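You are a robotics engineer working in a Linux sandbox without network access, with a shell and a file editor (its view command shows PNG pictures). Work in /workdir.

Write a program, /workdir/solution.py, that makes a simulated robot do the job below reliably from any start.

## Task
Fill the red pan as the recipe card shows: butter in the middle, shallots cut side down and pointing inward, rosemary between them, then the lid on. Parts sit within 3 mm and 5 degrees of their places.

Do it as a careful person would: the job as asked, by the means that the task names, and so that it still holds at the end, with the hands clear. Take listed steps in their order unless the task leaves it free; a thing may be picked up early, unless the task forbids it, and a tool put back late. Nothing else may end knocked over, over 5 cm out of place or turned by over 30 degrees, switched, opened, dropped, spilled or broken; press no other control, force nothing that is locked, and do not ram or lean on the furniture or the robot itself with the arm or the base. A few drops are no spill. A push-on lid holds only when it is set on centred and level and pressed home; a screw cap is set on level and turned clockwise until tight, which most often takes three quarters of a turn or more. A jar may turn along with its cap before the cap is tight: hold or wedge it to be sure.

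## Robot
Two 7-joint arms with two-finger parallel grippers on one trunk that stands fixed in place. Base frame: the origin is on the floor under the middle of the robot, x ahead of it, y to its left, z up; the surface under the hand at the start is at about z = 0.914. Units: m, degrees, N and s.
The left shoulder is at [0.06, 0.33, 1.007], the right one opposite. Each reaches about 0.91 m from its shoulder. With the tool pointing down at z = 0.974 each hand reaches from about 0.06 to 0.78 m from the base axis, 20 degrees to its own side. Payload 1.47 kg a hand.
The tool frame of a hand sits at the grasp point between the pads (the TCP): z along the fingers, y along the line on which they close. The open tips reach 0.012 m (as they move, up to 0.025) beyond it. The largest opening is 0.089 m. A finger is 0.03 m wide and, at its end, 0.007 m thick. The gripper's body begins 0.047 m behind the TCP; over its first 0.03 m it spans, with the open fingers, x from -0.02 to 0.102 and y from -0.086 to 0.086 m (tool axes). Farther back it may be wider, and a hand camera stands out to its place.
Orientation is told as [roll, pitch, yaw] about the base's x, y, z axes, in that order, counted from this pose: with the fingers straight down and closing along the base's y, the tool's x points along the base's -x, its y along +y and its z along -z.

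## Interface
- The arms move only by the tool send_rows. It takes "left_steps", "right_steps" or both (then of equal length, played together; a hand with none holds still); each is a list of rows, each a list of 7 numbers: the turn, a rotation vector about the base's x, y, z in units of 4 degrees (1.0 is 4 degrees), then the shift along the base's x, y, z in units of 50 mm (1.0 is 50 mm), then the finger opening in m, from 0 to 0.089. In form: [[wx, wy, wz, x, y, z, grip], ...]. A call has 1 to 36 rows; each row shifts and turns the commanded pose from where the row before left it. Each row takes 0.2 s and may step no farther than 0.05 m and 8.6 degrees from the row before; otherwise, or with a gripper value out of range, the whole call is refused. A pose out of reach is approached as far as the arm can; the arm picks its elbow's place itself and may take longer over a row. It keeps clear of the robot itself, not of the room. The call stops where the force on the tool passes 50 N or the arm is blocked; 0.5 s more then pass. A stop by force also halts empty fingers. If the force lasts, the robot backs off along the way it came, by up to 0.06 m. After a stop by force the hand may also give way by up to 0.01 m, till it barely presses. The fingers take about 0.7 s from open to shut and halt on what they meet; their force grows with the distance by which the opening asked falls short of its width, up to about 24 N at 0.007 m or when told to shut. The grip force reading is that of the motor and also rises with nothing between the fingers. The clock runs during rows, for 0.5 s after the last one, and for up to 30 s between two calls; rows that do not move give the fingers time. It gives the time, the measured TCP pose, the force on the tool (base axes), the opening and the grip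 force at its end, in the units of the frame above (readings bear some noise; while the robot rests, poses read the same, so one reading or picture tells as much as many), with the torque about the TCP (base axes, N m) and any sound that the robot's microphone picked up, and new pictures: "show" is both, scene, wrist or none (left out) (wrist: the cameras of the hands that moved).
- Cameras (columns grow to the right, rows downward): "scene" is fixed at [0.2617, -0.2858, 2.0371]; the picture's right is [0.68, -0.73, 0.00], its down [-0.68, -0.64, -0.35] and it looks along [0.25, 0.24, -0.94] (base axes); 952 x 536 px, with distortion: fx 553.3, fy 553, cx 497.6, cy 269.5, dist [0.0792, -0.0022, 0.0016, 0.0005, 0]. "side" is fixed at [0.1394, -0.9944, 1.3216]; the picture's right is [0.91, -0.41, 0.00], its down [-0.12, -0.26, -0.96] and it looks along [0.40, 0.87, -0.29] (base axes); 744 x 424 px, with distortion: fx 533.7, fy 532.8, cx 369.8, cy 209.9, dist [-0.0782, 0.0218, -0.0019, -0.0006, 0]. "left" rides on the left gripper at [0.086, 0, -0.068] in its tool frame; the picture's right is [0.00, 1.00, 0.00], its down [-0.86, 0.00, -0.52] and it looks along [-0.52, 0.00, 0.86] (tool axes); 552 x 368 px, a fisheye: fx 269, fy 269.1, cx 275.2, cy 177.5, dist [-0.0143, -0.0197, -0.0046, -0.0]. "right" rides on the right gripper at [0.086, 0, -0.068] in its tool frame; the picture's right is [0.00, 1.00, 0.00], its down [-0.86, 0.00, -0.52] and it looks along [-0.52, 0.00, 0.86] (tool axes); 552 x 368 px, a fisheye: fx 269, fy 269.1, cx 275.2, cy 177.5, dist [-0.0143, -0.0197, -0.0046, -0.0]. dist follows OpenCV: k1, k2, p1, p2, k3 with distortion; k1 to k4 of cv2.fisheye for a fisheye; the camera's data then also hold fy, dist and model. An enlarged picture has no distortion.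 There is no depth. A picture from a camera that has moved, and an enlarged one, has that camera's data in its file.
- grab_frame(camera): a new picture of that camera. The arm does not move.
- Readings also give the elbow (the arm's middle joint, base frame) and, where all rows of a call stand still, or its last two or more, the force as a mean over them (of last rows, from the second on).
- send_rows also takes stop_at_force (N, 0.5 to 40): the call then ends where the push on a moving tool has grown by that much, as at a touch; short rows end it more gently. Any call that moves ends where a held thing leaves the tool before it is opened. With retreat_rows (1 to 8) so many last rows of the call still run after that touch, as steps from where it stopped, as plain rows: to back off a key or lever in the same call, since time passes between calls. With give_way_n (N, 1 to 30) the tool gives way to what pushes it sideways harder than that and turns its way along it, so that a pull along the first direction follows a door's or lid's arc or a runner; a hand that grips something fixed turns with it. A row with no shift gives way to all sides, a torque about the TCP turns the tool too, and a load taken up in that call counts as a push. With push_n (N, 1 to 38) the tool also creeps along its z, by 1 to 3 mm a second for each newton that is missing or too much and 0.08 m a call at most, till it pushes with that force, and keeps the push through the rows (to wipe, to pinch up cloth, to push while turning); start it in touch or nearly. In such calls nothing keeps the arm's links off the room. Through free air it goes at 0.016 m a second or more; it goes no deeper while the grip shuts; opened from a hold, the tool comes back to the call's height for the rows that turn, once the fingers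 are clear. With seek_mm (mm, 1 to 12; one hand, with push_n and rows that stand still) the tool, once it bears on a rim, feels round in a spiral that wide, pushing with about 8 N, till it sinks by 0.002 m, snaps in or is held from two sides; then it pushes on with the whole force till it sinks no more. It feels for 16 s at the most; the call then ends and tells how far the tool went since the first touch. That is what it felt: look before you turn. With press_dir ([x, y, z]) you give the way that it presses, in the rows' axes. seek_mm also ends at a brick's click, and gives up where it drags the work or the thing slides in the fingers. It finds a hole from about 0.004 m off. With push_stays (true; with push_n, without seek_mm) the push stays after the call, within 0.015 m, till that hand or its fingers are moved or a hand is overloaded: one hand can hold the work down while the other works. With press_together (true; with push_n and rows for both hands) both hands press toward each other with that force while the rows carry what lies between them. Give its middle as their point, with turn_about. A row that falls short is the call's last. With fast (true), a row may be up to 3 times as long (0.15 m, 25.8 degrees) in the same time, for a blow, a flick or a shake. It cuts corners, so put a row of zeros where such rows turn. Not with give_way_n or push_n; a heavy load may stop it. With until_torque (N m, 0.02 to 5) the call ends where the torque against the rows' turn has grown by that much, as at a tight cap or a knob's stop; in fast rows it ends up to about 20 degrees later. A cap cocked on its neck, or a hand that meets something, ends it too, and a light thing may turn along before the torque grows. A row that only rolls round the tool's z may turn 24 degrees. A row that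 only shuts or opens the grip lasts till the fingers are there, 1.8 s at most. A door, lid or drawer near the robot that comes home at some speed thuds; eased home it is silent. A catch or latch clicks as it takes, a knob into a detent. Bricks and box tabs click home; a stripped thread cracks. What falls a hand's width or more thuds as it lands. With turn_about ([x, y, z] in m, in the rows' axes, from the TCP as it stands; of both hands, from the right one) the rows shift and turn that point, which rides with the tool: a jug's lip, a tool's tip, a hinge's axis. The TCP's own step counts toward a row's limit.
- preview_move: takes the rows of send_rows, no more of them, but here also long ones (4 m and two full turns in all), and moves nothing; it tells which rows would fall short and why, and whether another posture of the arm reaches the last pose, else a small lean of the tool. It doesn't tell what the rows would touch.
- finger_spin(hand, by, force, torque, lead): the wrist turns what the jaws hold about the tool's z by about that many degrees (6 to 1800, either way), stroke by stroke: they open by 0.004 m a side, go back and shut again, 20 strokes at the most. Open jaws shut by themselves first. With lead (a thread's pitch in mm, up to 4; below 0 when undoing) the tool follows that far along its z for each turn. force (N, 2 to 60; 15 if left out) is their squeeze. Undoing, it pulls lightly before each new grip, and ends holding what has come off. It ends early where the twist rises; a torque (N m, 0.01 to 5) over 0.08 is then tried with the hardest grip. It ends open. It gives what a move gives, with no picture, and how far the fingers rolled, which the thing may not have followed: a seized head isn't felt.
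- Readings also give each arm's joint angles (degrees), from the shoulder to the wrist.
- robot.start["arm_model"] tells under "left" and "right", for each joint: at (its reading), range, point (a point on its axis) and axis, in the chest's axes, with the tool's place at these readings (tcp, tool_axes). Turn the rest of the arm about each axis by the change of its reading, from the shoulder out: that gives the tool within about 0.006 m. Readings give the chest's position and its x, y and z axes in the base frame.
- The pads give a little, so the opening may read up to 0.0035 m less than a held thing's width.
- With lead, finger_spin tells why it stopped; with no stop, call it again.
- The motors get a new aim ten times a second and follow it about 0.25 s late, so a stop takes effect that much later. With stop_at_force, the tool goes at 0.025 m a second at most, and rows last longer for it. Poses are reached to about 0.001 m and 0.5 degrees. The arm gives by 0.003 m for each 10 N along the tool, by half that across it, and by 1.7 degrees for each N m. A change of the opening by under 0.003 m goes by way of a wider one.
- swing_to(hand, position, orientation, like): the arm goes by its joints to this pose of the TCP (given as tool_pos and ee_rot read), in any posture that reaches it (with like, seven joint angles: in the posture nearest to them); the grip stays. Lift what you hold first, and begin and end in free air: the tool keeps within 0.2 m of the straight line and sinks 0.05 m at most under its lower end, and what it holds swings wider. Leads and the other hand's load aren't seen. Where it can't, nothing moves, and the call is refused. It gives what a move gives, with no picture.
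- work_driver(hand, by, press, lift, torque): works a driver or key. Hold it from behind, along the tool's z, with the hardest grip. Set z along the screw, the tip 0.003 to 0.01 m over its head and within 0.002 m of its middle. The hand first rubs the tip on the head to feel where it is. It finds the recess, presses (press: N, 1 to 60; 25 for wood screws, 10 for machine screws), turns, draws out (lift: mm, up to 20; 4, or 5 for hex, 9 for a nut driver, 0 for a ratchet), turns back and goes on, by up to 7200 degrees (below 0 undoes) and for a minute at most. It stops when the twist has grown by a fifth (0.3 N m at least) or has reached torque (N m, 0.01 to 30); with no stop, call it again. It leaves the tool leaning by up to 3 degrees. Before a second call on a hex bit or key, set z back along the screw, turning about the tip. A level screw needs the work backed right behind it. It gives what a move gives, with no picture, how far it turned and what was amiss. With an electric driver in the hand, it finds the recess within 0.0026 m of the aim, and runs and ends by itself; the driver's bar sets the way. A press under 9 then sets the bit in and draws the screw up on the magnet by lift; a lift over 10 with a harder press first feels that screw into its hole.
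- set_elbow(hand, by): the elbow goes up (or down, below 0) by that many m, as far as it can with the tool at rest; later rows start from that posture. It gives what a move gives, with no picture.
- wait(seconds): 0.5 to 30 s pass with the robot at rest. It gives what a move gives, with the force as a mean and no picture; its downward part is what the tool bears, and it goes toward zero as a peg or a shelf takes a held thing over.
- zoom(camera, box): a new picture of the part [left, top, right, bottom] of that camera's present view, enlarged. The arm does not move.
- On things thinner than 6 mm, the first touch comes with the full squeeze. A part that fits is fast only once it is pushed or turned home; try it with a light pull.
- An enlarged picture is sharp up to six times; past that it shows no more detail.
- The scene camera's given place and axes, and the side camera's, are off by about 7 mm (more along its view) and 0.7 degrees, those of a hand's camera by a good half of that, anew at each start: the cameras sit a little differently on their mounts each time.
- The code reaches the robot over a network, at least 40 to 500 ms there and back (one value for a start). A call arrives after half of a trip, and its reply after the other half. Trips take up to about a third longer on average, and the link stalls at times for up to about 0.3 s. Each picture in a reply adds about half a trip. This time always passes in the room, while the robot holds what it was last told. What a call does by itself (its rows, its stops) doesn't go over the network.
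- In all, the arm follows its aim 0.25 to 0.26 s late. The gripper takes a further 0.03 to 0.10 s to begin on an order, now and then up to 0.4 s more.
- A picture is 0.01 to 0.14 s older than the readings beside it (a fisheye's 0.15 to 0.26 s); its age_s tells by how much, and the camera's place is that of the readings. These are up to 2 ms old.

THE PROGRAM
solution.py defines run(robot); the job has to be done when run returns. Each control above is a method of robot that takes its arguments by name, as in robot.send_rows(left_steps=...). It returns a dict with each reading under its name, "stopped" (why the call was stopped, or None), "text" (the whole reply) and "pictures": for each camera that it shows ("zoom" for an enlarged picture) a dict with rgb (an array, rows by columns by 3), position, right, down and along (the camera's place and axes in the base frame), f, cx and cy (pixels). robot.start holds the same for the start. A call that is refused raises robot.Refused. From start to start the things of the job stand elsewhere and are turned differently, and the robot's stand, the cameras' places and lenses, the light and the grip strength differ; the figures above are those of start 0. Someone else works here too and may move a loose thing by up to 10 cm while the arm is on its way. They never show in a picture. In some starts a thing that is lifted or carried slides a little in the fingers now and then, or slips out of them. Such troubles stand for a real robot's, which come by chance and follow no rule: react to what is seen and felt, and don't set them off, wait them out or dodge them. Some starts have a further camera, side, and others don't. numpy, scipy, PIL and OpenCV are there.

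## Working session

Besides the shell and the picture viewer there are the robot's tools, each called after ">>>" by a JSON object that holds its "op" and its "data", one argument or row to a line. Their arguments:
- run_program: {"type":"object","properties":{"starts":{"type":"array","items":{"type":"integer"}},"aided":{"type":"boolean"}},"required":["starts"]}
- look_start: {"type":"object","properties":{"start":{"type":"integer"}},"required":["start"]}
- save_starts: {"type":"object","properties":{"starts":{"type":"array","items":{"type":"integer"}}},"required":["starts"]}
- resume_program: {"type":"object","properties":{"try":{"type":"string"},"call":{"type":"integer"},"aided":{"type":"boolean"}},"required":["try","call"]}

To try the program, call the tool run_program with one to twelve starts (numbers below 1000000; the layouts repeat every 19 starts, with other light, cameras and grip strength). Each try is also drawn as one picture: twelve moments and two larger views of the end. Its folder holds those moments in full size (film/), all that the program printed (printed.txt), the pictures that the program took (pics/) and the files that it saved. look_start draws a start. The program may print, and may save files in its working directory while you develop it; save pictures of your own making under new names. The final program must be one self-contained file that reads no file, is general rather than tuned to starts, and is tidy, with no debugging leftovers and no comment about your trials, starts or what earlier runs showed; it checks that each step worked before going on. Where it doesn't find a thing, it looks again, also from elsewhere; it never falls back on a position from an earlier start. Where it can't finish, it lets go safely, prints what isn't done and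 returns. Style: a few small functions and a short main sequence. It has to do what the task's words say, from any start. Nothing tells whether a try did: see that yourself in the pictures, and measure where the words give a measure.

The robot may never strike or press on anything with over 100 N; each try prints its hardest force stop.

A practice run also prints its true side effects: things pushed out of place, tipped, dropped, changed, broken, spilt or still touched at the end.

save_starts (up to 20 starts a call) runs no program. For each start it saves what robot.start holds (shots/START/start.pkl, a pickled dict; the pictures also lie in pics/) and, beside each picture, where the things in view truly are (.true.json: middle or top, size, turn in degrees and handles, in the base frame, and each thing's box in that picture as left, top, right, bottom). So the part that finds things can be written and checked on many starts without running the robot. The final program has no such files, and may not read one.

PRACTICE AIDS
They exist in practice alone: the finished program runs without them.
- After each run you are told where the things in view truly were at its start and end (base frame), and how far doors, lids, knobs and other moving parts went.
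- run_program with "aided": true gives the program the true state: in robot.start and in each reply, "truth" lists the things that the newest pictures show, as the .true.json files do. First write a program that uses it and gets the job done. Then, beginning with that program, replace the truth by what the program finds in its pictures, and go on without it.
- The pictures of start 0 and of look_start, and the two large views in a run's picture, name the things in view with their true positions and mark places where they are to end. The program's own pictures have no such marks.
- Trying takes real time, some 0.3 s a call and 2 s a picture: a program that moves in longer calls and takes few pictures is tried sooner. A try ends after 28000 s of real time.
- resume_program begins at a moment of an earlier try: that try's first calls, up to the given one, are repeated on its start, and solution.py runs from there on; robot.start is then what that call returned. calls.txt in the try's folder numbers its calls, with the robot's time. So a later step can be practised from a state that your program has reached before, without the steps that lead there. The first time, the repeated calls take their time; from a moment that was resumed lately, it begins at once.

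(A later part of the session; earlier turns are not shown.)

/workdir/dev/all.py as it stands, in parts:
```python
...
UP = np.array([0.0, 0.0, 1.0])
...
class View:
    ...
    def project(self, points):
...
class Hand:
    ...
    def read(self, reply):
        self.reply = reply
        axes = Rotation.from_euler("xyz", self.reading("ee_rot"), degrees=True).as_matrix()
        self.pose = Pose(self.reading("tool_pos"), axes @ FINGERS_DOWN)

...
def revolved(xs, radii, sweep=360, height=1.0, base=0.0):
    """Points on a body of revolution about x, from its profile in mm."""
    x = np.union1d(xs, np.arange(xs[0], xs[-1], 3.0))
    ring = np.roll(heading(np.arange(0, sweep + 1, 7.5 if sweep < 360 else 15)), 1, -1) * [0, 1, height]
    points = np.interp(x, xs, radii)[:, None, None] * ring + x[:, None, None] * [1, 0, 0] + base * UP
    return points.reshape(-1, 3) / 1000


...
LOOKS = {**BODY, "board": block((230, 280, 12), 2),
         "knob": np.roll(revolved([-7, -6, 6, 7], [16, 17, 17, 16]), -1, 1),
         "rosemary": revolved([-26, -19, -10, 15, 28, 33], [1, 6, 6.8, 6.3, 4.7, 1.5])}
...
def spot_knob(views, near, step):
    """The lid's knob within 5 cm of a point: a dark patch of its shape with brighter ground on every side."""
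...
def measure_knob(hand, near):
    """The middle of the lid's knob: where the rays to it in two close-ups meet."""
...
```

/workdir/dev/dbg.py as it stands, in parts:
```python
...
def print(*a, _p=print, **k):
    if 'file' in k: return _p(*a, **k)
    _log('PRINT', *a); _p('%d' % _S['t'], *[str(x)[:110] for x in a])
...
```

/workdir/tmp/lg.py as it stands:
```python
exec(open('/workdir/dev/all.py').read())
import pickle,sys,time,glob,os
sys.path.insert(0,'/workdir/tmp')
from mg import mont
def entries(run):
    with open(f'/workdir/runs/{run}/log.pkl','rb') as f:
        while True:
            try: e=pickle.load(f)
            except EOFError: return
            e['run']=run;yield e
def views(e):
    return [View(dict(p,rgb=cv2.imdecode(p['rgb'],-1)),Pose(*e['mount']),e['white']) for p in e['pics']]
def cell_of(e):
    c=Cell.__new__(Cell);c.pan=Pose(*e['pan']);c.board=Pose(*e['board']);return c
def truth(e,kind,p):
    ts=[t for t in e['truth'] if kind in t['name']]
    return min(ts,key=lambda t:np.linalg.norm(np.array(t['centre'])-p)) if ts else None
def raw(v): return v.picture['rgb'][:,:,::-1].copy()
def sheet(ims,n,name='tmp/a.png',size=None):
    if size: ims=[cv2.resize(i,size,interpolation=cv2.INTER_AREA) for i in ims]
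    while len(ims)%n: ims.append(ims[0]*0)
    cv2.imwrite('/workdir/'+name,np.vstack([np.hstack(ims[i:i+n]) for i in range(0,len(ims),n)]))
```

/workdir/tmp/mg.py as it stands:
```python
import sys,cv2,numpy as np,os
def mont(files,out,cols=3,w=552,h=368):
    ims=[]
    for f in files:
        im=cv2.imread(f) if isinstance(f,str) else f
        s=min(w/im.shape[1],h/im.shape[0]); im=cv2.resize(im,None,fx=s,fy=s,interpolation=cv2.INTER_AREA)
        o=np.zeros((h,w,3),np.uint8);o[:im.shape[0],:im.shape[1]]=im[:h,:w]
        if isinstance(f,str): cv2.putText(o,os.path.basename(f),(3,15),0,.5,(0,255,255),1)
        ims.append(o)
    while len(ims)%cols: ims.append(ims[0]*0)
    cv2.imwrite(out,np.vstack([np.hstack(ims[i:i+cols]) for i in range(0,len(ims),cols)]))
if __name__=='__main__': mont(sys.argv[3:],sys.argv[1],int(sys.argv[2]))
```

>>> {"op": "run_program", "data": {
  "starts": [23,35,70,73],
  "aided": true
}}

```text
start 23: the program ran to its end; ended at 1647 s after 770 calls; force stops 0; side effects: none; picture: runs/016_start23/film.png
truly, at the start (base frame, m): red enamel pan middle [0.518, -0.284, 0.939], turned -125.0 degrees; butter pat middle [0.631, 0.144, 0.934], turned -61.0 degrees; shallot half middle [0.529, 0.212, 0.935], turned -179.0 degrees; shallot half middle [0.661, 0.201, 0.935], turned -160.0 degrees; shallot half middle [0.561, 0.092, 0.935], turned 22.0 degrees; shallot half middle [0.351, 0.155, 0.923], turned -44.0 degrees; shallot half middle [0.462, 0.143, 0.935], turned -13.0 degrees; rosemary sprig middle [0.714, 0.032, 0.922], turned -149.0 degrees; rosemary sprig middle [0.414, 0.038, 0.934], turned 87.0 degrees; glass pan lid middle [0.48, -0.511, 0.94], turned -88.0 degrees; bamboo board middle [0.522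, 0.098, 0.92], turned -88.0 degrees
truly, at the end (base frame, m): red enamel pan middle [0.518, -0.284, 0.939], turned -125.0 degrees; butter pat middle [0.56, -0.225, 0.927], turned -35.0 degrees; shallot half middle [0.57, -0.159, 0.928], turned -99.0 degrees; shallot half middle [0.522, -0.278, 0.928], turned 55.0 degrees; shallot half middle [0.618, -0.193, 0.928], turned -151.0 degrees; shallot half middle [0.493, -0.23, 0.928], turned 4.0 degrees; shallot half middle [0.579, -0.29, 0.928], turned 106.0 degrees; rosemary sprig middle [0.619, -0.249, 0.927], turned -22.0 degrees; rosemary sprig middle [0.516, -0.177, 0.927], turned 132.0 degrees; glass pan lid middle [0.561, -0.225, 0.983], turned -52.0 degrees
1048 shallot: stopped in row 3 (left hand): the held thing left the tool; the commanded pose is now the measured on
1641 Done: the pan is filled and its lid is on.
1647 cpu 298 Ls~ Ls~ Rs> Rs~ Rb> Rs> Ls~ Rs> Ls~ Ls~ Rs> Rs> Rs! Ls~ Ls~ Rs> Lr~ Rr> Rr> Rr!

start 35: the program ran to its end; ended at 2326 s after 1085 calls; force stops 0; side effects: none; picture: runs/016_start35/film.png
truly, at the start (base frame, m): red enamel pan middle [0.426, -0.192, 0.939], turned -120.0 degrees; butter pat middle [0.417, 0.083, 0.934], turned -51.0 degrees; shallot half middle [0.566, 0.296, 0.923], turned -161.0 degrees; shallot half middle [0.489, 0.309, 0.923], turned -107.0 degrees; shallot half middle [0.424, 0.169, 0.935], turned -81.0 degrees; shallot half middle [0.398, 0.242, 0.935], turned 129.0 degrees; shallot half middle [0.592, 0.156, 0.93], turned -176.0 degrees; rosemary sprig middle [0.24, 0.092, 0.922], turned -92.0 degrees; rosemary sprig middle [0.324, 0.072, 0.934], turned 7.0 degrees; glass pan lid middle [0.45, -0.442, 0.94],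 turned -97.0 degrees; bamboo board middle [0.43, 0.16, 0.92], turned -90.0 degrees
truly, at the end (base frame, m): red enamel pan middle [0.426, -0.192, 0.939], turned -120.0 degrees; butter pat middle [0.462, -0.131, 0.927], turned -30.0 degrees; shallot half middle [0.429, -0.188, 0.928], turned 60.0 degrees; shallot half middle [0.468, -0.064, 0.928], turned -94.0 degrees; shallot half middle [0.397, -0.139, 0.928], turned 9.0 degrees; shallot half middle [0.517, -0.093, 0.928], turned -146.0 degrees; shallot half middle [0.488, -0.192, 0.928], turned 112.0 degrees; rosemary sprig middle [0.416, -0.086, 0.927], turned 137.0 degrees; rosemary sprig middle [0.523, -0.149, 0.927], turned -17.0 degrees; glass pan lid middle [0.462, -0.131, 0.983], turned -55.0 degrees; bamboo board middle [0.43, 0.16, 0.92], turned -90.0 degrees; recipe card middle [0.707, -0.364, 1.047], turned -92.0 degrees
truly, parts that move: island cupboard left door turns from 0 (shut) to 95 (open) degrees: 0 at the start, 0 to 0 on the way, 0 at the end
369 butter: the fingers shut on nothing; looking again
618 shallot: stopped in row 3 (left hand): the held thing left the tool; the commanded pose is now the measured on
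736 shallot: stopped in row 9 (left hand): the held thing left the tool; the commanded pose is now the measured on
1061 shallot: stopped in row 8 (right hand): the held thing left the tool; the commanded pose is now the measured o
1188 shallot: stopped in row 8 (left hand): the held thing left the tool; the commanded pose is now the measured on
1362 shallot: the fingers shut on nothing; looking again
1490 shallot: stopped in row 13 (right hand): the held thing left the tool; the commanded pose is now the measured 
2320 Done: the pan is filled and its lid is on.
2325 cpu 600 Ls~ Ls> Rs~ Rs~ Rb> Ls~ Ls~ Ls~ Rs> Rs! Ls~ Rs> Ls~ Ls~ Rs> Rs> Rs> Rs! Ls~ Rs> Rs> Rs! Ls~ Rs> Rs! Rs! Rr> Rr

start 70: the program ran to its end; ended at 1612 s after 802 calls; force stops 0; side effects: none; picture: runs/016_start70/film.png
truly, at the start (base frame, m): red enamel pan middle [0.52, -0.242, 0.939], turned -123.0 degrees; butter pat middle [0.591, 0.135, 0.934], turned -138.0 degrees; shallot half middle [0.402, 0.238, 0.932], turned 97.0 degrees; shallot half middle [0.479, 0.177, 0.935], turned 22.0 degrees; shallot half middle [0.693, 0.086, 0.923], turned -88.0 degrees; shallot half middle [0.645, 0.194, 0.935], turned 1.0 degrees; shallot half middle [0.559, 0.263, 0.923], turned -153.0 degrees; rosemary sprig middle [0.56, 0.051, 0.934], turned -84.0 degrees; rosemary sprig middle [0.357, 0.136, 0.922], turned -56.0 degrees; glass pan lid middle [0.525, -0.474, 0.94], turned -86.0 degrees; bamboo board middle [0.53, 0.11, 0.92], turned -90.0 degrees
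truly, at the end (base frame, m): red enamel pan middle [0.52, -0.242, 0.939], turned -123.0 degrees; butter pat middle [0.559, -0.181, 0.927], turned -123.0 degrees; shallot half middle [0.492, -0.188, 0.928], turned 6.0 degrees; shallot half middle [0.581, -0.244, 0.928], turned 108.0 degrees; shallot half middle [0.616, -0.148, 0.928], turned -149.0 degrees; shallot half middle [0.568, -0.116, 0.928], turned -97.0 degrees; shallot half middle [0.523, -0.238, 0.928], turned 56.0 degrees; rosemary sprig middle [0.619, -0.204, 0.927], turned -20.0 degrees; rosemary sprig middle [0.516, -0.134, 0.927], turned 134.0 degrees; glass pan lid middle [0.559, -0.181, 0.983], turned -52.0 degrees
1606 Done: the pan is filled and its lid is on.
1612 cpu 259 Ls~ Rs> Rs~ Rb> Rb! N Ls~ Rs> Rs> Ls~ Rs> Ls~ Rs> Ls~ Rs> Rs! Rr> Lr~ Lr~ Lr~ Lr~ Rr>

start 73: the program ran to its end; ended at 1531 s after 724 calls; force stops 0; side effects: none; picture: runs/016_start73/film.png
truly, at the start (base frame, m): red enamel pan middle [0.426, -0.192, 0.939], turned -120.0 degrees; butter pat middle [0.417, 0.083, 0.934], turned -51.0 degrees; shallot half middle [0.566, 0.296, 0.923], turned -161.0 degrees; shallot half middle [0.489, 0.309, 0.923], turned -107.0 degrees; shallot half middle [0.424, 0.169, 0.935], turned -81.0 degrees; shallot half middle [0.398, 0.242, 0.935], turned 129.0 degrees; shallot half middle [0.592, 0.156, 0.93], turned -176.0 degrees; rosemary sprig middle [0.24, 0.092, 0.922], turned -92.0 degrees; rosemary sprig middle [0.324, 0.072, 0.934], turned 7.0 degrees; glass pan lid middle [0.45, -0.442, 0.94], turned -97.0 degrees; bamboo board middle [0.43, 0.16, 0.92], turned -90.0 degrees
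truly, at the end (base frame, m): red enamel pan middle [0.426, -0.192, 0.939], turned -120.0 degrees; butter pat middle [0.462, -0.129, 0.927], turned -30.0 degrees; shallot half middle [0.486, -0.192, 0.928], turned 111.0 degrees; shallot half middle [0.43, -0.187, 0.928], turned 59.0 degrees; shallot half middle [0.397, -0.14, 0.928], turned 8.0 degrees; shallot half middle [0.468, -0.064, 0.928], turned -94.0 degrees; shallot half middle [0.517, -0.093, 0.928], turned -146.0 degrees; rosemary sprig middle [0.416, -0.087, 0.927], turned 137.0 degrees; rosemary sprig middle [0.523, -0.149, 0.927], turned -17.0 degrees; glass pan lid middle [0.461, -0.131, 0.983], turned -55.0 degrees; bamboo board middle [0.43, 0.16, 0.92], turned -90.0 degrees; recipe card middle [0.707, -0.364, 1.047], turned -92.0 degrees
truly, parts that move: island cupboard left door turns from 0 (shut) to 95 (open) degrees: 0 at the start, 0 to 0 on the way, 0 at the end
426 butter: the fingers shut on nothing; looking again
606 shallot: the fingers met something on their way down; looking again
1525 Done: the pan is filled and its lid is on.
1530 cpu 343 Ls~ Ls> Rs~ Rb> Rb> Ls~ Ls~ Rs> Ls~ Rs> Ls~ Rs> Ls~ Rs> Ls~ Rs> Rr> Rr>
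```

```bash
cd /workdir; for r in 23 35 70 73; do echo == $r; grep -A7 "inspect shallot.*tilt 1[0-9][0-9] " runs/016_start$r/log.txt | grep "inspect\|CARRY\|PRINT\|took\|down" | cut -c1-165; done
```

```text
== 23
 403.0 #151 inspect shallot [0.5696, -0.2768, 0.9285] -55.1 tilt 168 roll 0 err [-0.4, 0.2, -0.5] yaw -0.1 tilt 168/168
 403.0 #152 CARRY Rs~ lean 12/30 twist -61/43 spin 0 pitch 0 roll -0 at [-6.0, -0.0, -1.6] w 33/45 goal [0.4994, 0.0211, 0.9354] 81.8
 431.6 #163   took right p[0.561, -0.2706, 0.9536] tw-61 lean12 j7 66 w33.9 g13.0 F[-1.0, -0.6, -0.1] d[0.4, 0.2, -0.0] r[-0.3, 0.2, 0.2]
 448.2 #169   down right p[0.5008, 0.0285, 0.9606] tw42 lean30 j7 -31 w33.9 g13.2 F[0.8, 0.7, 0.6] d[0.2, -0.6, -0.9] r[-0.2, -0.3, -0.1]
 465.0 #179 inspect butter [0.6306, 0.1437, 0.9345] -60.9 tilt 0 roll 0 err [-0.4, -0.3, 0.5] yaw 0.1 tilt 0/0
 476.4 #182 CARRY Rb> lean 20/20 twist -11/44 spin 90 pitch 20 roll 0 at [0.0, 0.7, -1.9] w 28/40 goal [0.5598, -0.2253, 0.9275] -35.0
 598.5 #247 inspect shallot [0.5016, 0.0187, 0.9342] 86.8 tilt 157 roll 0 err [0.6, -0.3, 0.2] yaw -1.2 tilt 157/157
 609.2 #250 CARRY Ls~ lean 28/71 twist -56/-40 spin -4 pitch 45 roll 11 at [4.3, -1.0, -9.8] w 33/45 goal [0.5571, 0.0931, 0.954] -77.3
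 630.5 #261   took left p[0.5034, 0.0128, 0.9644] tw-56 lean28 j7 -34 w33.5 g11.9 F[-0.2, 0.6, 0.0] d[-0.9, -1.1, 0.4] r[-0.4, -0.3, -0.3]
 646.7 #268   down left p[0.5472, 0.1225, 0.9548] tw-40 lean71 j7 -127 w33.5 g12.2 F[0.0, 0.0, 0.0] d[-0.1, 0.7, 1.1] r[-0.2, -0.2, -0.0]
 664.5 #278 inspect shallot [0.5517, 0.1109, 0.9355] -77.1 tilt 0 roll 0 err [0.7, -0.1, 0.5] yaw -0.1 tilt 0/0
 664.5 #279 CARRY Rs> lean 0/0 twist 61/62 spin 0 pitch 0 roll 0 at [-6.0, 0.0, -8.0] w 33/45 goal [0.5705, -0.1598, 0.9285] -99.3
 724.1 #311 inspect shallot [0.4667, 0.1035, 0.9345] 87.4 tilt 151 roll 0 err [-0.3, -0.5, 0.5] yaw 0.4 tilt 151/152
 736.0 #314 CARRY Ls~ lean 21/21 twist 122/-10 spin -1 pitch -10 roll 8 at [-6.3, -0.6, -4.7] w 33/45 goal [0.5219, 0.0969, 0.9354] -35.3
 757.2 #325   took left p[0.4542, 0.0956, 0.9629] tw122 lean21 j7 80 w34.0 g13.6 F[0.7, 0.0, 1.3] d[-0.7, -0.2, 0.7] r[0.1, -0.1, -0.1]
 773.1 #331   down left p[0.5256, 0.0913, 0.966] tw-10 lean22 j7 -30 w34.0 g14.3 F[-0.1, -0.8, 1.2] d[1.0, -0.2, 0.1] r[0.2, -0.1, -0.1]
 790.4 #341 inspect shallot [0.5212, 0.0965, 0.9339] -30.7 tilt 157 roll 0 err [0.2, -0.5, -0.1] yaw 0.3 tilt 157/157
 800.2 #344 CARRY Ls~ lean 51/48 twist -13/-51 spin 0 pitch -70 roll -0 at [-6.9, -0.0, -9.7] w 33/45 goal [0.5219, 0.0969, 0.954] 99.7
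 819.9 #354   took left p[0.4997, 0.1051, 0.9605] tw-13 lean51 j7 -92 w33.5 g14.0 F[0.3, -0.3, -0.5] d[0.0, 0.3, -0.3] r[0.2, 0.2, -0.4]
 835.5 #361   down left p[0.5262, 0.0676, 0.9725] tw-51 lean48 j7 -68 w33.5 g13.8 F[0.4, -0.2, 1.9] d[-0.8, 0.7, 0.2] r[0.3, -0.0, -0.0]
 852.3 #371 inspect shallot [0.5251, 0.0773, 0.9355] 100.5 tilt 0 roll 0 err [0.1, 0.3, 0.5] yaw 0.5 tilt 0/0
 852.3 #372 CARRY Rs> lean 0/0 twist 60/103 spin 0 pitch 0 roll 0 at [-6.0, 0.0, -8.0] w 33/45 goal [0.5786, -0.289, 0.9285] 106.4
== 35
 334.4 #124 inspect shallot [0.4599, -0.1343, 0.9272] 87.8 tilt 136 roll 0 err [-0.1, -0.3, 0.2] yaw -0.2 tilt 136/138
 334.4 #125 CARRY Rs~ lean 22/25 twist 87/2 spin -21 pitch -20 roll 15 at [-6.8, -0.5, -4.9] w 35/41 goal [0.3851, 0.1848, 0.9354] 46.1
 369.2 #140 PRINT butter: the fingers shut on nothing; looking again
 481.1 #176 inspect shallot [0.4546, -0.134, 0.9275] 114.4 tilt 136 roll 0 err [-0.4, -1.0, 0.5] yaw -1.6 tilt 136/138
 481.1 #177 CARRY Rs~ lean 22/25 twist 114/2 spin -21 pitch -20 roll 15 at [-6.8, -0.5, -4.9] w 35/41 goal [0.3803, 0.1847, 0.9354] 46.5
 505.7 #188   took right p[0.4465, -0.1467, 0.9553] tw114 lean23 j7 -117 w35.0 g16.0 F[-0.4, 0.3, -0.2] d[-0.2, 0.6, 0.6] r[0.3, -0.1, 0.1]
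 520.9 #195   down right p[0.3867, 0.1812, 0.9652] tw1 lean25 j7 -12 w35.0 g16.5 F[0.3, -0.1, 1.5] d[-1.3, 0.4, -0.3] r[0.0, -0.1, -0.0]
 529.6 #203 inspect butter [0.4174, 0.0832, 0.9345] -140.7 tilt 0 roll 0 err [0.4, 0.2, 0.5] yaw 0.3 tilt 0/0
 529.6 #204 CARRY Rb> lean 0/0 twist -10/33 spin 0 pitch 0 roll 0 at [0.0, 0.0, -7.0] w 28/40 goal [0.4628, -0.1299, 0.9275] -120.2
 585.7 #236 inspect shallot [0.4662, 0.1406, 0.9346] 93.1 tilt 144 roll 0 err [0.2, -0.4, 0.6] yaw 0.1 tilt 144/143
 595.3 #239 CARRY Ls~ lean 39/71 twist -69/-89 spin -4 pitch 45 roll 11 at [-6.5, -0.7, -11.8] w 33/45 goal [0.4653, 0.1397, 0.954] -124.1
 614.4 #250   took left p[0.4794, 0.1238, 0.9666] tw-69 lean39 j7 -53 w30.6 g7.9 F[0.5, -0.1, 2.1] d[-1.1, 0.1, 1.1] r[0.5, -0.2, -0.2]
 618.7 #253 PRINT shallot: stopped in row 3 (left hand): the held thing left the tool; the commanded pose is now the measured one; looking again
 827.8 #326 inspect shallot [0.3751, 0.1803, 0.9359] 51.1 tilt 169 roll 0 err [0.1, 0.3, -0.1] yaw -0.9 tilt 169/168
 836.0 #329 CARRY Ls~ lean 61/48 twist -101/132 spin 0 pitch -70 roll 0 at [-5.1, -0.0, -9.7] w 33/45 goal [0.3802, 0.1797, 0.954] 109.5
 854.0 #338   took left p[0.3864, 0.1915, 0.9552] tw-102 lean61 j7 -138 w33.6 g16.4 F[0.2, -0.4, -0.3] d[0.1, 0.4, -1.5] r[0.0, -0.1, -0.2]
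 871.8 #345   down left p[0.3719, 0.2024, 0.9626] tw132 lean49 j7 63 w33.6 g16.4 F[0.0, -0.3, 0.2] d[-0.1, -0.7, 0.9] r[-0.4, -0.3, 0.0]
 888.1 #355 inspect shallot [0.373, 0.2007, 0.9355] 109.7 tilt 0 roll 0 err [1.0, -0.3, 0.5] yaw 0.7 tilt 0/0
 888.1 #356 CARRY Rs> lean 0/0 twist -129/7 spin 0 pitch 0 roll 0 at [-6.0, -0.0, -8.0] w 33/45 goal [0.5178, -0.0929, 0.9285] -145.9
 978.9 #413 inspect shallot [0.4631, 0.1424, 0.9345] 92.7 tilt 142 roll 0 err [0.1, 0.4, 0.5] yaw 0.7 tilt 142/143
 988.7 #416 CARRY Ls~ lean 33/65 twist -101/-44 spin 29 pitch 60 roll 8 at [-3.2, -0.1, -15.3] w 37/43 goal [0.4302, 0.1596, 0.954] -74.7
1007.1 #426   took left p[0.4701, 0.1298, 0.9678] tw-101 lean33 j7 -74 w36.3 g9.9 F[0.4, 0.3, -0.1] d[0.5, -0.2, -0.5] r[-0.0, -0.3, -0.2]
1022.8 #432   down left p[0.4104, 0.1899, 0.9605] tw-44 lean65 j7 -156 w36.3 g9.6 F[0.0, 0.6, -0.1] d[0.7, 0.6, 0.4] r[0.3, -0.2, -0.0]
1037.7 #442 inspect shallot [0.425, 0.179, 0.9355] -74.6 tilt 0 roll 0 err [1.0, -0.0, 0.5] yaw 0.4 tilt 0/0
1037.7 #443 CARRY Rs> lean 0/0 twist 51/52 spin 0 pitch 0 roll 0 at [-6.0, -0.0, -8.0] w 33/45 goal [0.468, -0.0639, 0.9285] -94.5
== 70
 348.2 #126 inspect shallot [0.5772, -0.2292, 0.9286] 145.7 tilt 141 roll 0 err [0.2, -0.2, 1.6] yaw 0.7 tilt 141/143
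 348.2 #127 CARRY Rs~ lean 31/65 twist -84/-89 spin 29 pitch 60 roll 8 at [-4.9, -0.1, -9.3] w 37/49 goal [0.4289, 0.0351, 0.954] -50.0
 376.1 #139   took right p[0.5914, -0.2341, 0.9596] tw-84 lean31 j7 77 w35.2 g21.2 F[0.7, -0.1, 0.1] d[0.2, 1.3, 1.3] r[-0.4, -0.0, -0.1]
 392.0 #146   down right p[0.4011, 0.0489, 0.9569] tw-89 lean65 j7 145 w33.8 g15.6 F[-0.3, 0.0, -0.3] d[0.3, -1.1, -7.5] r[-0.4, 0.1, 0.2]
 408.7 #156 inspect butter [0.5906, 0.1347, 0.9345] -48.9 tilt 0 roll 0 err [-0.4, -0.3, 0.5] yaw -0.9 tilt 0/0
 417.5 #159 CARRY Rb> lean 10/10 twist -0/41 spin 90 pitch 10 roll 0 at [-0.0, 0.8, -4.4] w 28/40 goal [0.5595, -0.1813, 0.9275] -33.2
 438.2 #170   took right p[0.5876, 0.1321, 0.9551] tw-0 lean10 j7 -10 w27.8 g16.1 F[-0.6, -0.2, 0.4] d[-0.2, -0.2, 0.1] r[-0.3, 0.0, 0.1]
 704.8 #319 inspect shallot [0.5019, 0.0904, 0.9338] 90.8 tilt 145 roll 0 err [-0.1, 0.4, -0.2] yaw -0.2 tilt 145/143
 716.1 #322 CARRY Ls~ lean 39/62 twist -95/86 spin 22 pitch 60 roll 4 at [-7.1, -0.8, -10.7] w 36/42 goal [0.514, 0.135, 0.954] 54.6
 737.2 #333   took left p[0.5057, 0.0708, 0.963] tw-95 lean39 j7 -87 w35.0 g10.9 F[1.0, -0.5, 0.6] d[-0.6, 0.5, -0.9] r[-0.2, -0.4, -0.1]
 754.5 #340   down left p[0.5045, 0.1022, 0.967] tw86 lean62 j7 84 w35.0 g11.0 F[0.3, -0.4, -0.4] d[1.6, -0.5, 0.1] r[0.3, -0.0, -0.2]
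 770.4 #350 inspect shallot [0.5056, 0.1201, 0.9355] 54.7 tilt 0 roll 0 err [-0.4, 0.1, 0.5] yaw 0.7 tilt 0/0
 770.4 #351 CARRY Rs> lean 0/0 twist 10/100 spin -0 pitch 0 roll 0 at [-6.0, -0.0, -8.0] w 33/45 goal [0.5803, -0.2443, 0.9285] 108.3
== 73
 345.3 #123 inspect shallot [0.4597, -0.1383, 0.9281] 87.2 tilt 151 roll 0 err [0.7, -0.3, 1.1] yaw 0.2 tilt 151/152
 345.3 #124 CARRY Rs~ lean 22/21 twist 66/77 spin -1 pitch -10 roll 8 at [-6.3, -0.6, -4.7] w 33/45 goal [0.3747, 0.1801, 0.9354] 136.8
 373.0 #135   took right p[0.4484, -0.1471, 0.9558] tw66 lean22 j7 -56 w33.9 g18.5 F[0.7, 0.1, -0.2] d[0.8, -0.7, 0.3] r[-0.0, -0.0, 0.3]
 387.9 #142   down right p[0.373, 0.1859, 0.9664] tw77 lean22 j7 -66 w33.9 g18.6 F[0.5, -0.6, 1.0] d[0.2, 0.0, 0.5] r[-0.3, 0.3, 0.1]
 398.4 #150 inspect butter [0.417, 0.0828, 0.9345] -51.0 tilt 0 roll 0 err [0.0, -0.2, 0.5] yaw 0.0 tilt 0/0
 398.4 #151 CARRY Rb> lean 0/0 twist -10/33 spin 90 pitch 0 roll 0 at [0.0, 0.0, -7.0] w 28/40 goal [0.462, -0.1303, 0.9275] -30.1
 581.9 #227 inspect shallot [0.4624, 0.1458, 0.9347] 86.9 tilt 157 roll 0 err [0.4, -0.2, 0.7] yaw -1.1 tilt 157/157
 590.6 #230 CARRY Ls~ lean 41/58 twist -79/-99 spin 7 pitch 60 roll 4 at [-1.1, 0.8, -7.1] w 34/46 goal [0.4699, 0.1549, 0.954] -123.5
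 606.5 #238 PRINT shallot: the fingers met something on their way down; looking again
 798.7 #325 inspect shallot [0.3791, 0.1836, 0.9348] 140.7 tilt 146 roll 0 err [0.1, 0.6, 0.8] yaw -0.3 tilt 146/143
 808.4 #329 CARRY Ls~ lean 35/65 twist -51/12 spin 29 pitch 60 roll 8 at [-4.9, -0.1, -9.3] w 37/49 goal [0.3748, 0.185, 0.954] -24.0
 827.3 #340   took left p[0.3926, 0.1731, 0.9641] tw-51 lean35 j7 -39 w36.3 g13.0 F[0.9, -0.2, 0.2] d[0.6, -0.7, -0.0] r[0.1, -0.4, -0.3]
 842.9 #347   down left p[0.344, 0.1852, 0.9658] tw12 lean65 j7 89 w36.3 g12.3 F[0.0, 0.2, -0.7] d[1.0, -0.9, 1.4] r[-0.2, 0.3, 0.4]
 858.7 #357 inspect shallot [0.3583, 0.1924, 0.9355] -25.7 tilt 0 roll 0 err [0.3, 0.4, 0.5] yaw -0.7 tilt 0/0
1029.1 #450 inspect shallot [0.4622, 0.1459, 0.9344] 88.7 tilt 156 roll 0 err [0.2, -0.1, 0.4] yaw 0.7 tilt 156/157
1038.5 #453 CARRY Ls~ lean 51/48 twist 105/-74 spin 0 pitch -70 roll -0 at [-14.9, 0.0, -6.2] w 33/45 goal [0.4298, 0.16, 0.954] 76.9
1061.1 #465   took left p[0.4657, 0.1148, 0.9617] tw105 lean51 j7 135 w30.0 g21.0 F[-0.1, 0.1, -0.4] d[0.4, 0.2, 1.0] r[0.1, 0.1, -0.2]
1078.4 #472   down left p[0.4227, 0.1298, 0.9803] tw-74 lean48 j7 -32 w30.0 g16.8 F[-0.8, 0.4, 0.4] d[-0.1, 0.0, -0.7] r[0.2, -0.1, -0.2]
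1095.1 #482 inspect shallot [0.4268, 0.1414, 0.9355] 80.1 tilt 0 roll 0 err [-0.2, 0.4, 0.5] yaw 0.1 tilt 0/0
1095.1 #483 CARRY Rs> lean 0/0 twist 28/-21 spin 0 pitch 0 roll 0 at [-6.0, -0.0, -8.0] w 33/45 goal [0.3965, -0.1399, 0.9285] 8.4
```

```bash
cd /workdir; cat > tmp/k1.py <<'EOF'
import re,sys,glob,numpy as np,ast
for f in sorted(glob.glob('runs/01[156]_*/log.txt')):
    L=open(f).read().splitlines();pan=None;out=''
    for i,l in enumerate(L):
        m=re.search(r'survey pan (\[.*?\]) \S+ \((\[.*?\])',l)
        if m: pan=np.array(eval(m[1]));pe=np.array(eval(m[2]))
        m=re.search(r' knob (\[.*?\]) (\{.*\})',l)
        if m:
            k=np.array(eval(m[1]));t=eval(m[2]);e=(k-t['centre'])*1000
            out+=' | err %s'%np.round(e,1)+(' seat %s'%np.round((k-pan)[:2]*1000,1) if k[2]>.98 else '')
        m=re.search(r'LID .* lean (\d+)',l)
        if m: out+=' lean '+m[1]
    print(f[5:16],out)
EOF
python tmp/k1.py; grep -A6 "LID" runs/015_start5[34]/log.txt | cut -c1-260
```

```text
011_start38  | err [-0.1 -0.1 18.3] lean 0 | err [ 0.7  0.  19.7] seat [0.8 0.1]
011_start39  | err [ 0.5  0.  18.7] lean 0 | err [-0.1  0.2 18.5] lean 0 | err [ 1.2  0.3 20.1] seat [ 1.1 -0.4]
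011_start40  | err [ 0.5  0.1 18.9] lean 0 | err [ 1.3 -0.5 21.3] seat [1.6 0. ]
011_start41  | err [-0.3 -0.3 19.4] lean 0 | err [-0.1  0.3 19. ] seat [0.4 0.5]
011_start42  | err [ 0.4  0.7 18.4] lean 0 | err [ 0.4  0.9 19.8] seat [0.8 1.2]
011_start43  | err [ 0.   0.  18.2] lean 0 | err [ 0.5 -0.5 19.8] seat [ 1.2 -0.2]
011_start44  | err [ 0.5 -1.  19.9] lean 0 | err [ 1.6  0.5 20.5] seat [ 0.6 -0.2]
011_start45  | err [ 0.  0. 19.] lean 45 | err [ 0.  0. 19.] seat [-1.1  0.7]
011_start46  | err [-0.2 -0.4 16.5] lean 0 | err [ 1.   0.6 19.5] seat [1.8 0.4]
011_start47 
011_start48  | err [-0.1 -0.4 19. ] lean 0 | err [ 1.4 -0.7 20.6] seat [0.4 0.7]
011_start49  | err [ 0.1  0.3 18. ] lean 0 | err [ 0.9  0.6 19.8] lean 0 | err [ 0.9  0.2 20.8] seat [0.7 0.2]
015_start50  | err [ 0.1 -0.2 18. ] lean 0 | err [ 0.6 -0.7 19.5] seat [ 0.5 -0.4]
015_start51  | err [-0.6  0.9 17. ] lean 0 | err [ 1.   0.5 19.8] seat [1.2 0.4]
015_start52 
015_start53  | err [ 0.2 -0.3 18.2] lean 0 | err [ 1.3  0.3 20.4] seat [-0.6 -0.6]
015_start54  | err [-0.3 -0.4 18.4] lean 0 | err [ 1.3  0.  20.2] seat [ 2.1 -0.2] lean 0 | err [ 1.3 -0.5 20.3] seat [-0.9 -0.7]
015_start55  | err [ 0.5  0.1 18.8] lean 0 | err [ 1.3  1.  21.1] seat [0.5 0.9]
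015_start56  | err [-0.1  0.1 19. ] lean 0 | err [ 0.9 -0.4 19. ] seat [1.  0.1]
015_start59  | err [ 0.  -0.6 18.2] lean 0 | err [ 0.5 -0.6 19.8] seat [ 0.7 -0.1]
015_start64  | err [-0.4  0.8 19.9] lean 45 | err [-0.4  0.3 20.2] seat [1.  0.2]
015_start68  | err [-0.1  0.  19. ] lean 0 | err [ 0.4  0.1 20.6] seat [0.5 0.3]
016_start23  | err [-0.3  0.2 17.9] lean 0 | err [ 0.6 -0.6 20.4] seat [ 1.8 -0.2]
016_start35  | err [-0.7 -0.4 17.4] lean 0 | err [ 1.3 -0.1 20.1] seat [ 0.4 -1. ]
016_start70  | err [ 0.   0.  18.4] lean 0 | err [ 0.   0.2 19. ] seat [-0.5  0.5]
016_start73  | err [-0.1 -0.3 18.2] lean 0 | err [ 0.6  0.7 20.5] seat [-0.6 -0.2]
runs/015_start53/log.txt: 947.0 #531 LID [[0.603, -0.387, 0.971], [0.603, -0.387, 0.975], [0.603, -0.387, 0.975], [0.603, -0.387, 1.034], [0.61, -0.126, 1.034], [0.61, -0.126, 1.015]] lean 0
runs/015_start53/log.txt- 964.0 #542   took right p[0.6039, -0.3875, 0.9727] tw0 lean0 j7 -2 w35.4 g17.2 F[-0.1, 0.1, -0.2] d[0.7, -0.2, 1.6] r[0.0, 0.0, 0.4]
runs/015_start53/log.txt- 971.4 #544   over right p[0.6101, -0.1263, 1.0329] tw-0 lean0 j7 1 w35.4 g27.4 F[1.0, -0.2, -4.0]
runs/015_start53/log.txt- 978.4 #549   stopped send_rows stopped in row 8 (right hand): the force on the tool changed by as much as was asked; the commanded pose now lies on the row's line, as far along as t
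runs/015_start53/log.txt- 978.4 #549   down right p[0.609, -0.1264, 1.016] tw0 lean0 j7 1 w35.4 g27.4 F[-0.1, 0.4, -3.3] d[-0.9, -0.3, 1.1] r[-0.0, 0.1, 0.1]
runs/015_start53/log.txt- 985.7 #557   spot_knob [0.6084, -0.1266, 1.002] 0.5199999809265137 0.0005
runs/015_start53/log.txt- 985.7 #557   spot_knob [0.6094, -0.1271, 1.002] 0.550000011920929 0.0005
--
runs/015_start54/log.txt: 858.9 #477 LID [[0.45, -0.442, 0.971], [0.45, -0.442, 0.975], [0.45, -0.442, 0.975], [0.45, -0.442, 1.034], [0.462, -0.13, 1.034], [0.462, -0.13, 1.015]] lean 0
runs/015_start54/log.txt- 874.8 #488   took right p[0.4494, -0.4426, 0.9715] tw0 lean0 j7 -5 w35.0 g16.7 F[-0.2, 0.8, 0.4] d[-0.3, -0.2, 0.2] r[0.0, 0.0, 0.1]
runs/015_start54/log.txt- 882.7 #490   over right p[0.4615, -0.1302, 1.0339] tw-0 lean0 j7 -4 w35.0 g27.5 F[-0.3, -0.5, -4.4]
runs/015_start54/log.txt- 889.6 #495   stopped send_rows stopped in row 8 (right hand): the force on the tool changed by as much as was asked; the commanded pose now lies on the row's line, as far along as t
runs/015_start54/log.txt- 889.6 #495   down right p[0.4631, -0.1298, 1.0148] tw-0 lean0 j7 -4 w35.0 g27.5 F[0.5, 0.7, -1.9] d[0.9, -0.1, -0.1] r[0.1, -0.0, -0.2]
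runs/015_start54/log.txt- 896.8 #503   spot_knob [0.4642, -0.1297, 1.002] 0.5099999904632568 0.0005
runs/015_start54/log.txt- 896.8 #503   spot_knob [0.4637, -0.1307, 1.002] 0.5899999737739563 0.0005
--
runs/015_start54/log.txt: 896.8 #503 LID [[0.464, -0.13, 1.016], [0.464, -0.13, 1.02], [0.464, -0.13, 1.02], [0.464, -0.13, 1.034], [0.462, -0.13, 1.034], [0.462, -0.13, 1.015]] lean 0
runs/015_start54/log.txt- 912.5 #514   took right p[0.4652, -0.1297, 1.0166] tw-0 lean0 j7 -4 w35.6 g17.5 F[0.4, 1.2, 2.5] d[0.9, 0.3, 0.5] r[0.2, -0.2, -0.3]
runs/015_start54/log.txt- 915.9 #516   over right p[0.4625, -0.1293, 1.0316] tw-0 lean0 j7 -4 w35.6 g27.1 F[-0.2, 0.1, -4.2]
runs/015_start54/log.txt- 922.5 #521   stopped send_rows stopped in row 8 (right hand): the force on the tool changed by as much as was asked; the commanded pose now lies on the row's line, as far along as t
runs/015_start54/log.txt- 922.5 #521   down right p[0.462, -0.1295, 1.0166] tw-0 lean0 j7 -4 w35.6 g27.2 F[-1.6, -0.2, -0.9] d[-0.2, 0.2, 1.7] r[0.0, -0.1, -0.1]
runs/015_start54/log.txt- 929.7 #529   spot_knob [0.4612, -0.1302, 1.002] 0.49000000953674316 0.0005
runs/015_start54/log.txt- 929.7 #529   spot_knob [0.4607, -0.1312, 1.002] 0.6200000047683716 0.0005
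```

```bash
cd /workdir; cat > tmp/k2.py <<'EOF'
import re,sys,glob,numpy as np,ast
R={0:[],1:[]}
for f in sorted(glob.glob('runs/01[156]_*/log.txt')):
    L=open(f).read().splitlines()
    for i,l in enumerate(L):
        m=re.search(r'survey pan (\[.*?\]) \S+ \((\[.*?\])',l)
        if m: pan=np.array(eval(m[1]));pe=np.array(eval(m[2]))
        m=re.search(r' knob (\[.*?\]) (\{.*\})',l)
        if m:
            k=np.array(eval(m[1]));t=eval(m[2])
            sp=np.mean([eval(re.search(r'\[.*?\]',x)[0]) for x in L[i-2:i]],0)
            R[int(k[2]>.98)].append(np.r_[(k-t['centre'])*1000,(sp-t['centre'])*1000,pe[:2],(np.array(t['centre'])-pan)[:2]*1000+pe[:2]])
for v in R.values(): print(np.round(np.mean(v,0),2),np.round(np.std(v,0),2),sep='\n')
print(np.round(np.sort(np.hypot(*np.array(R[1])[:,-2:].T)),1))
EOF
python tmp/k2.py; cat > tmp/k3.py <<'EOF'
exec(open('/workdir/tmp/lg.py').read())
ims=[]
for run in ('015_start53','015_start54','015_start64'):
    for e in [e for e in entries(run) if e['tag']=='look' and e['kind']=='knob'][:2]:
        t=truth(e,'lid',e['point']);c=np.array(t['centre'])+.019*UP
        for v in views(e)[2:]:
            im=raw(v);px=v.project(LOOKS['knob']+c)
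            cv2.polylines(im,[cv2.convexHull(np.int32(px*8))],True,(0,255,0),1,cv2.LINE_AA,3)
            x,y=np.int32(v.project(c));ims.append(im[max(y-150,0):y+150,max(x-150,0):x+150])
sheet(ims,4,size=(300,300))
EOF
python tmp/k3.py
```

```text
[ 1.000e-02 -2.000e-02  1.850e+01  1.900e-01 -7.000e-02  1.900e+01
  1.900e-01 -1.900e-01 -2.121e+01 -2.843e+02]
[ 0.36  0.43  0.8   0.3   0.41  0.    0.37  0.56 57.24 26.87]
[ 7.800e-01  5.000e-02  2.004e+01  4.600e-01 -6.000e-02  1.900e+01
  1.400e-01 -1.600e-01 -2.000e-02 -1.300e-01]
[0.53 0.5  0.63 0.45 0.49 0.   0.35 0.55 0.96 0.84]
[0.2 0.4 0.5 0.6 0.7 0.7 0.8 0.8 0.8 0.9 0.9 0.9 1.  1.1 1.2 1.3 1.5 1.6
 1.6 1.7 1.7 1.7 2.1 2.1 2.2]
```

View /workdir/tmp/a.png

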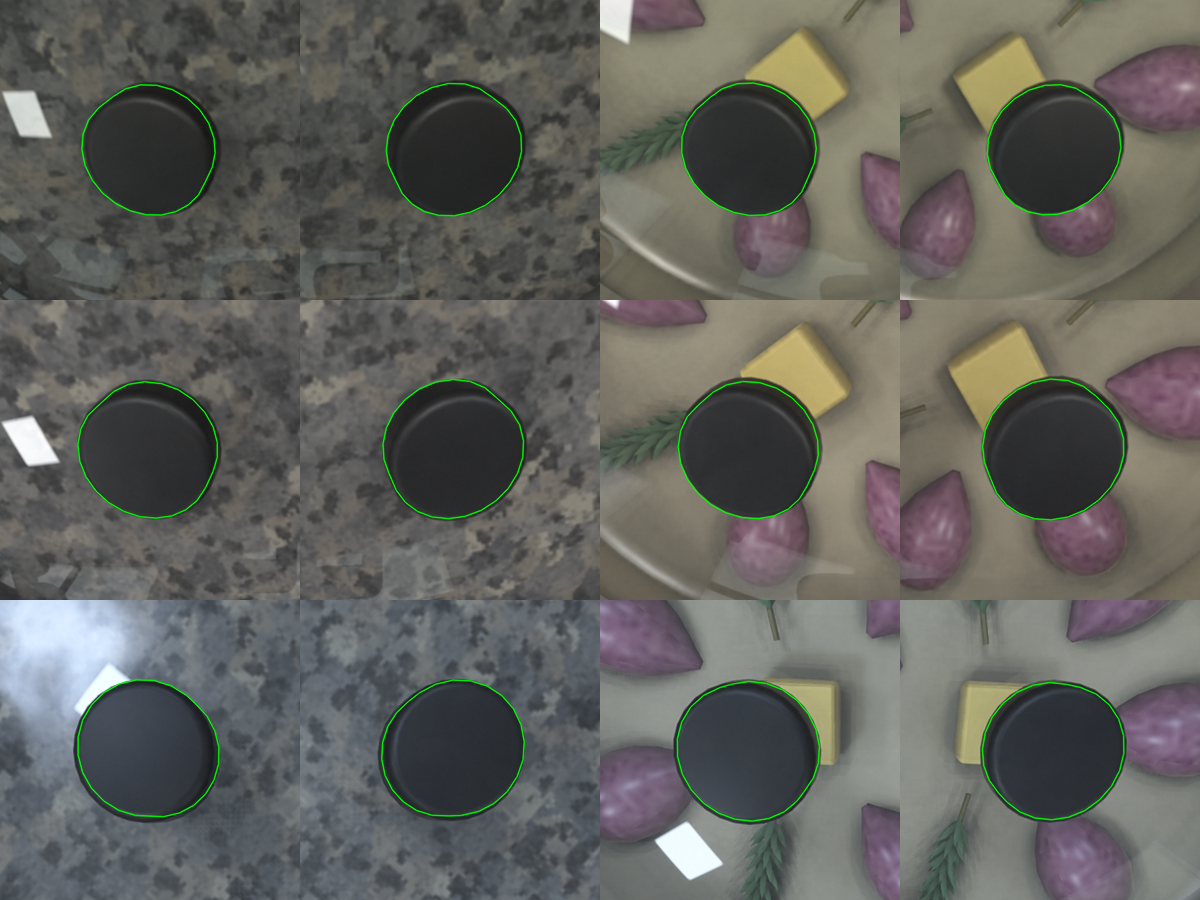

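```bash
cd /workdir; cat > tmp/k3.py <<'EOF'
exec(open('/workdir/tmp/lg.py').read())
D=[]
for run in sorted(glob.glob('/workdir/runs/01[156]_*'))[::1]:
    run=os.path.basename(run)
    if run[:3]=='011' and int(run[-2:])%2: continue
    for e in entries(run):
        if e['tag']=='look' and e['kind']=='knob' and truth(e,'lid',e['point']): D.append((views(e)[2:],e['point'],np.array(truth(e,'lid',e['point'])['centre'])))
class H:
    def look(s,n): return None,s.v
for r,h in ((17,7),(17.5,7),(18,7),(17.5,8),(18,6)):
    LOOKS['knob']=np.roll(revolved([-h, 1-h, h-1, h], [r-1, r, r, r-1]), -1, 1);R=[]
    for v,p,t in D:
        hd=H();hd.v=v
        try: k=measure_knob(hd,p)
        except Trouble: print('T');continue
        R.append((t[2]>.96,*(k-t)*1000,np.mean([spot_knob([x],p,.0005)[1] for x in v])))
    R=np.array(R)
    for m in (0,1): x=R[R[:,0]==m,1:];print(r,h,m,len(x),x.mean(0).round(2),x.std(0).round(2),flush=True)
EOF
OMP_NUM_THREADS=1 timeout 570 python tmp/k3.py
```

```text
17 7 0 19 [-0.04 -0.06 18.39  0.43] [0.34 0.47 0.82 0.04]
17 7 1 20 [ 0.86  0.05 20.1   0.52] [0.52 0.53 0.59 0.04]
17.5 7 0 19 [-0.12 -0.17 18.26  0.49] [0.3  0.38 0.42 0.04]
17.5 7 1 20 [ 0.41 -0.11 19.24  0.57] [0.43 0.54 0.52 0.04]
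18 7 0 19 [-0.05 -0.4  18.44  0.46] [0.32 0.41 0.74 0.04]
18 7 1 20 [ 0.09 -0.38 18.54  0.52] [0.4  0.51 0.6  0.03]
17.5 8 0 19 [-0.06 -0.31 17.85  0.48] [0.33 0.4  0.66 0.04]
17.5 8 1 20 [ 0.33 -0.27 18.27  0.54] [0.4  0.48 0.65 0.04]
18 6 0 19 [-0.   -0.26 18.89  0.5 ] [0.3  0.39 0.66 0.04]
18 6 1 20 [ 0.11 -0.31 19.01  0.56] [0.38 0.48 0.78 0.04]
```

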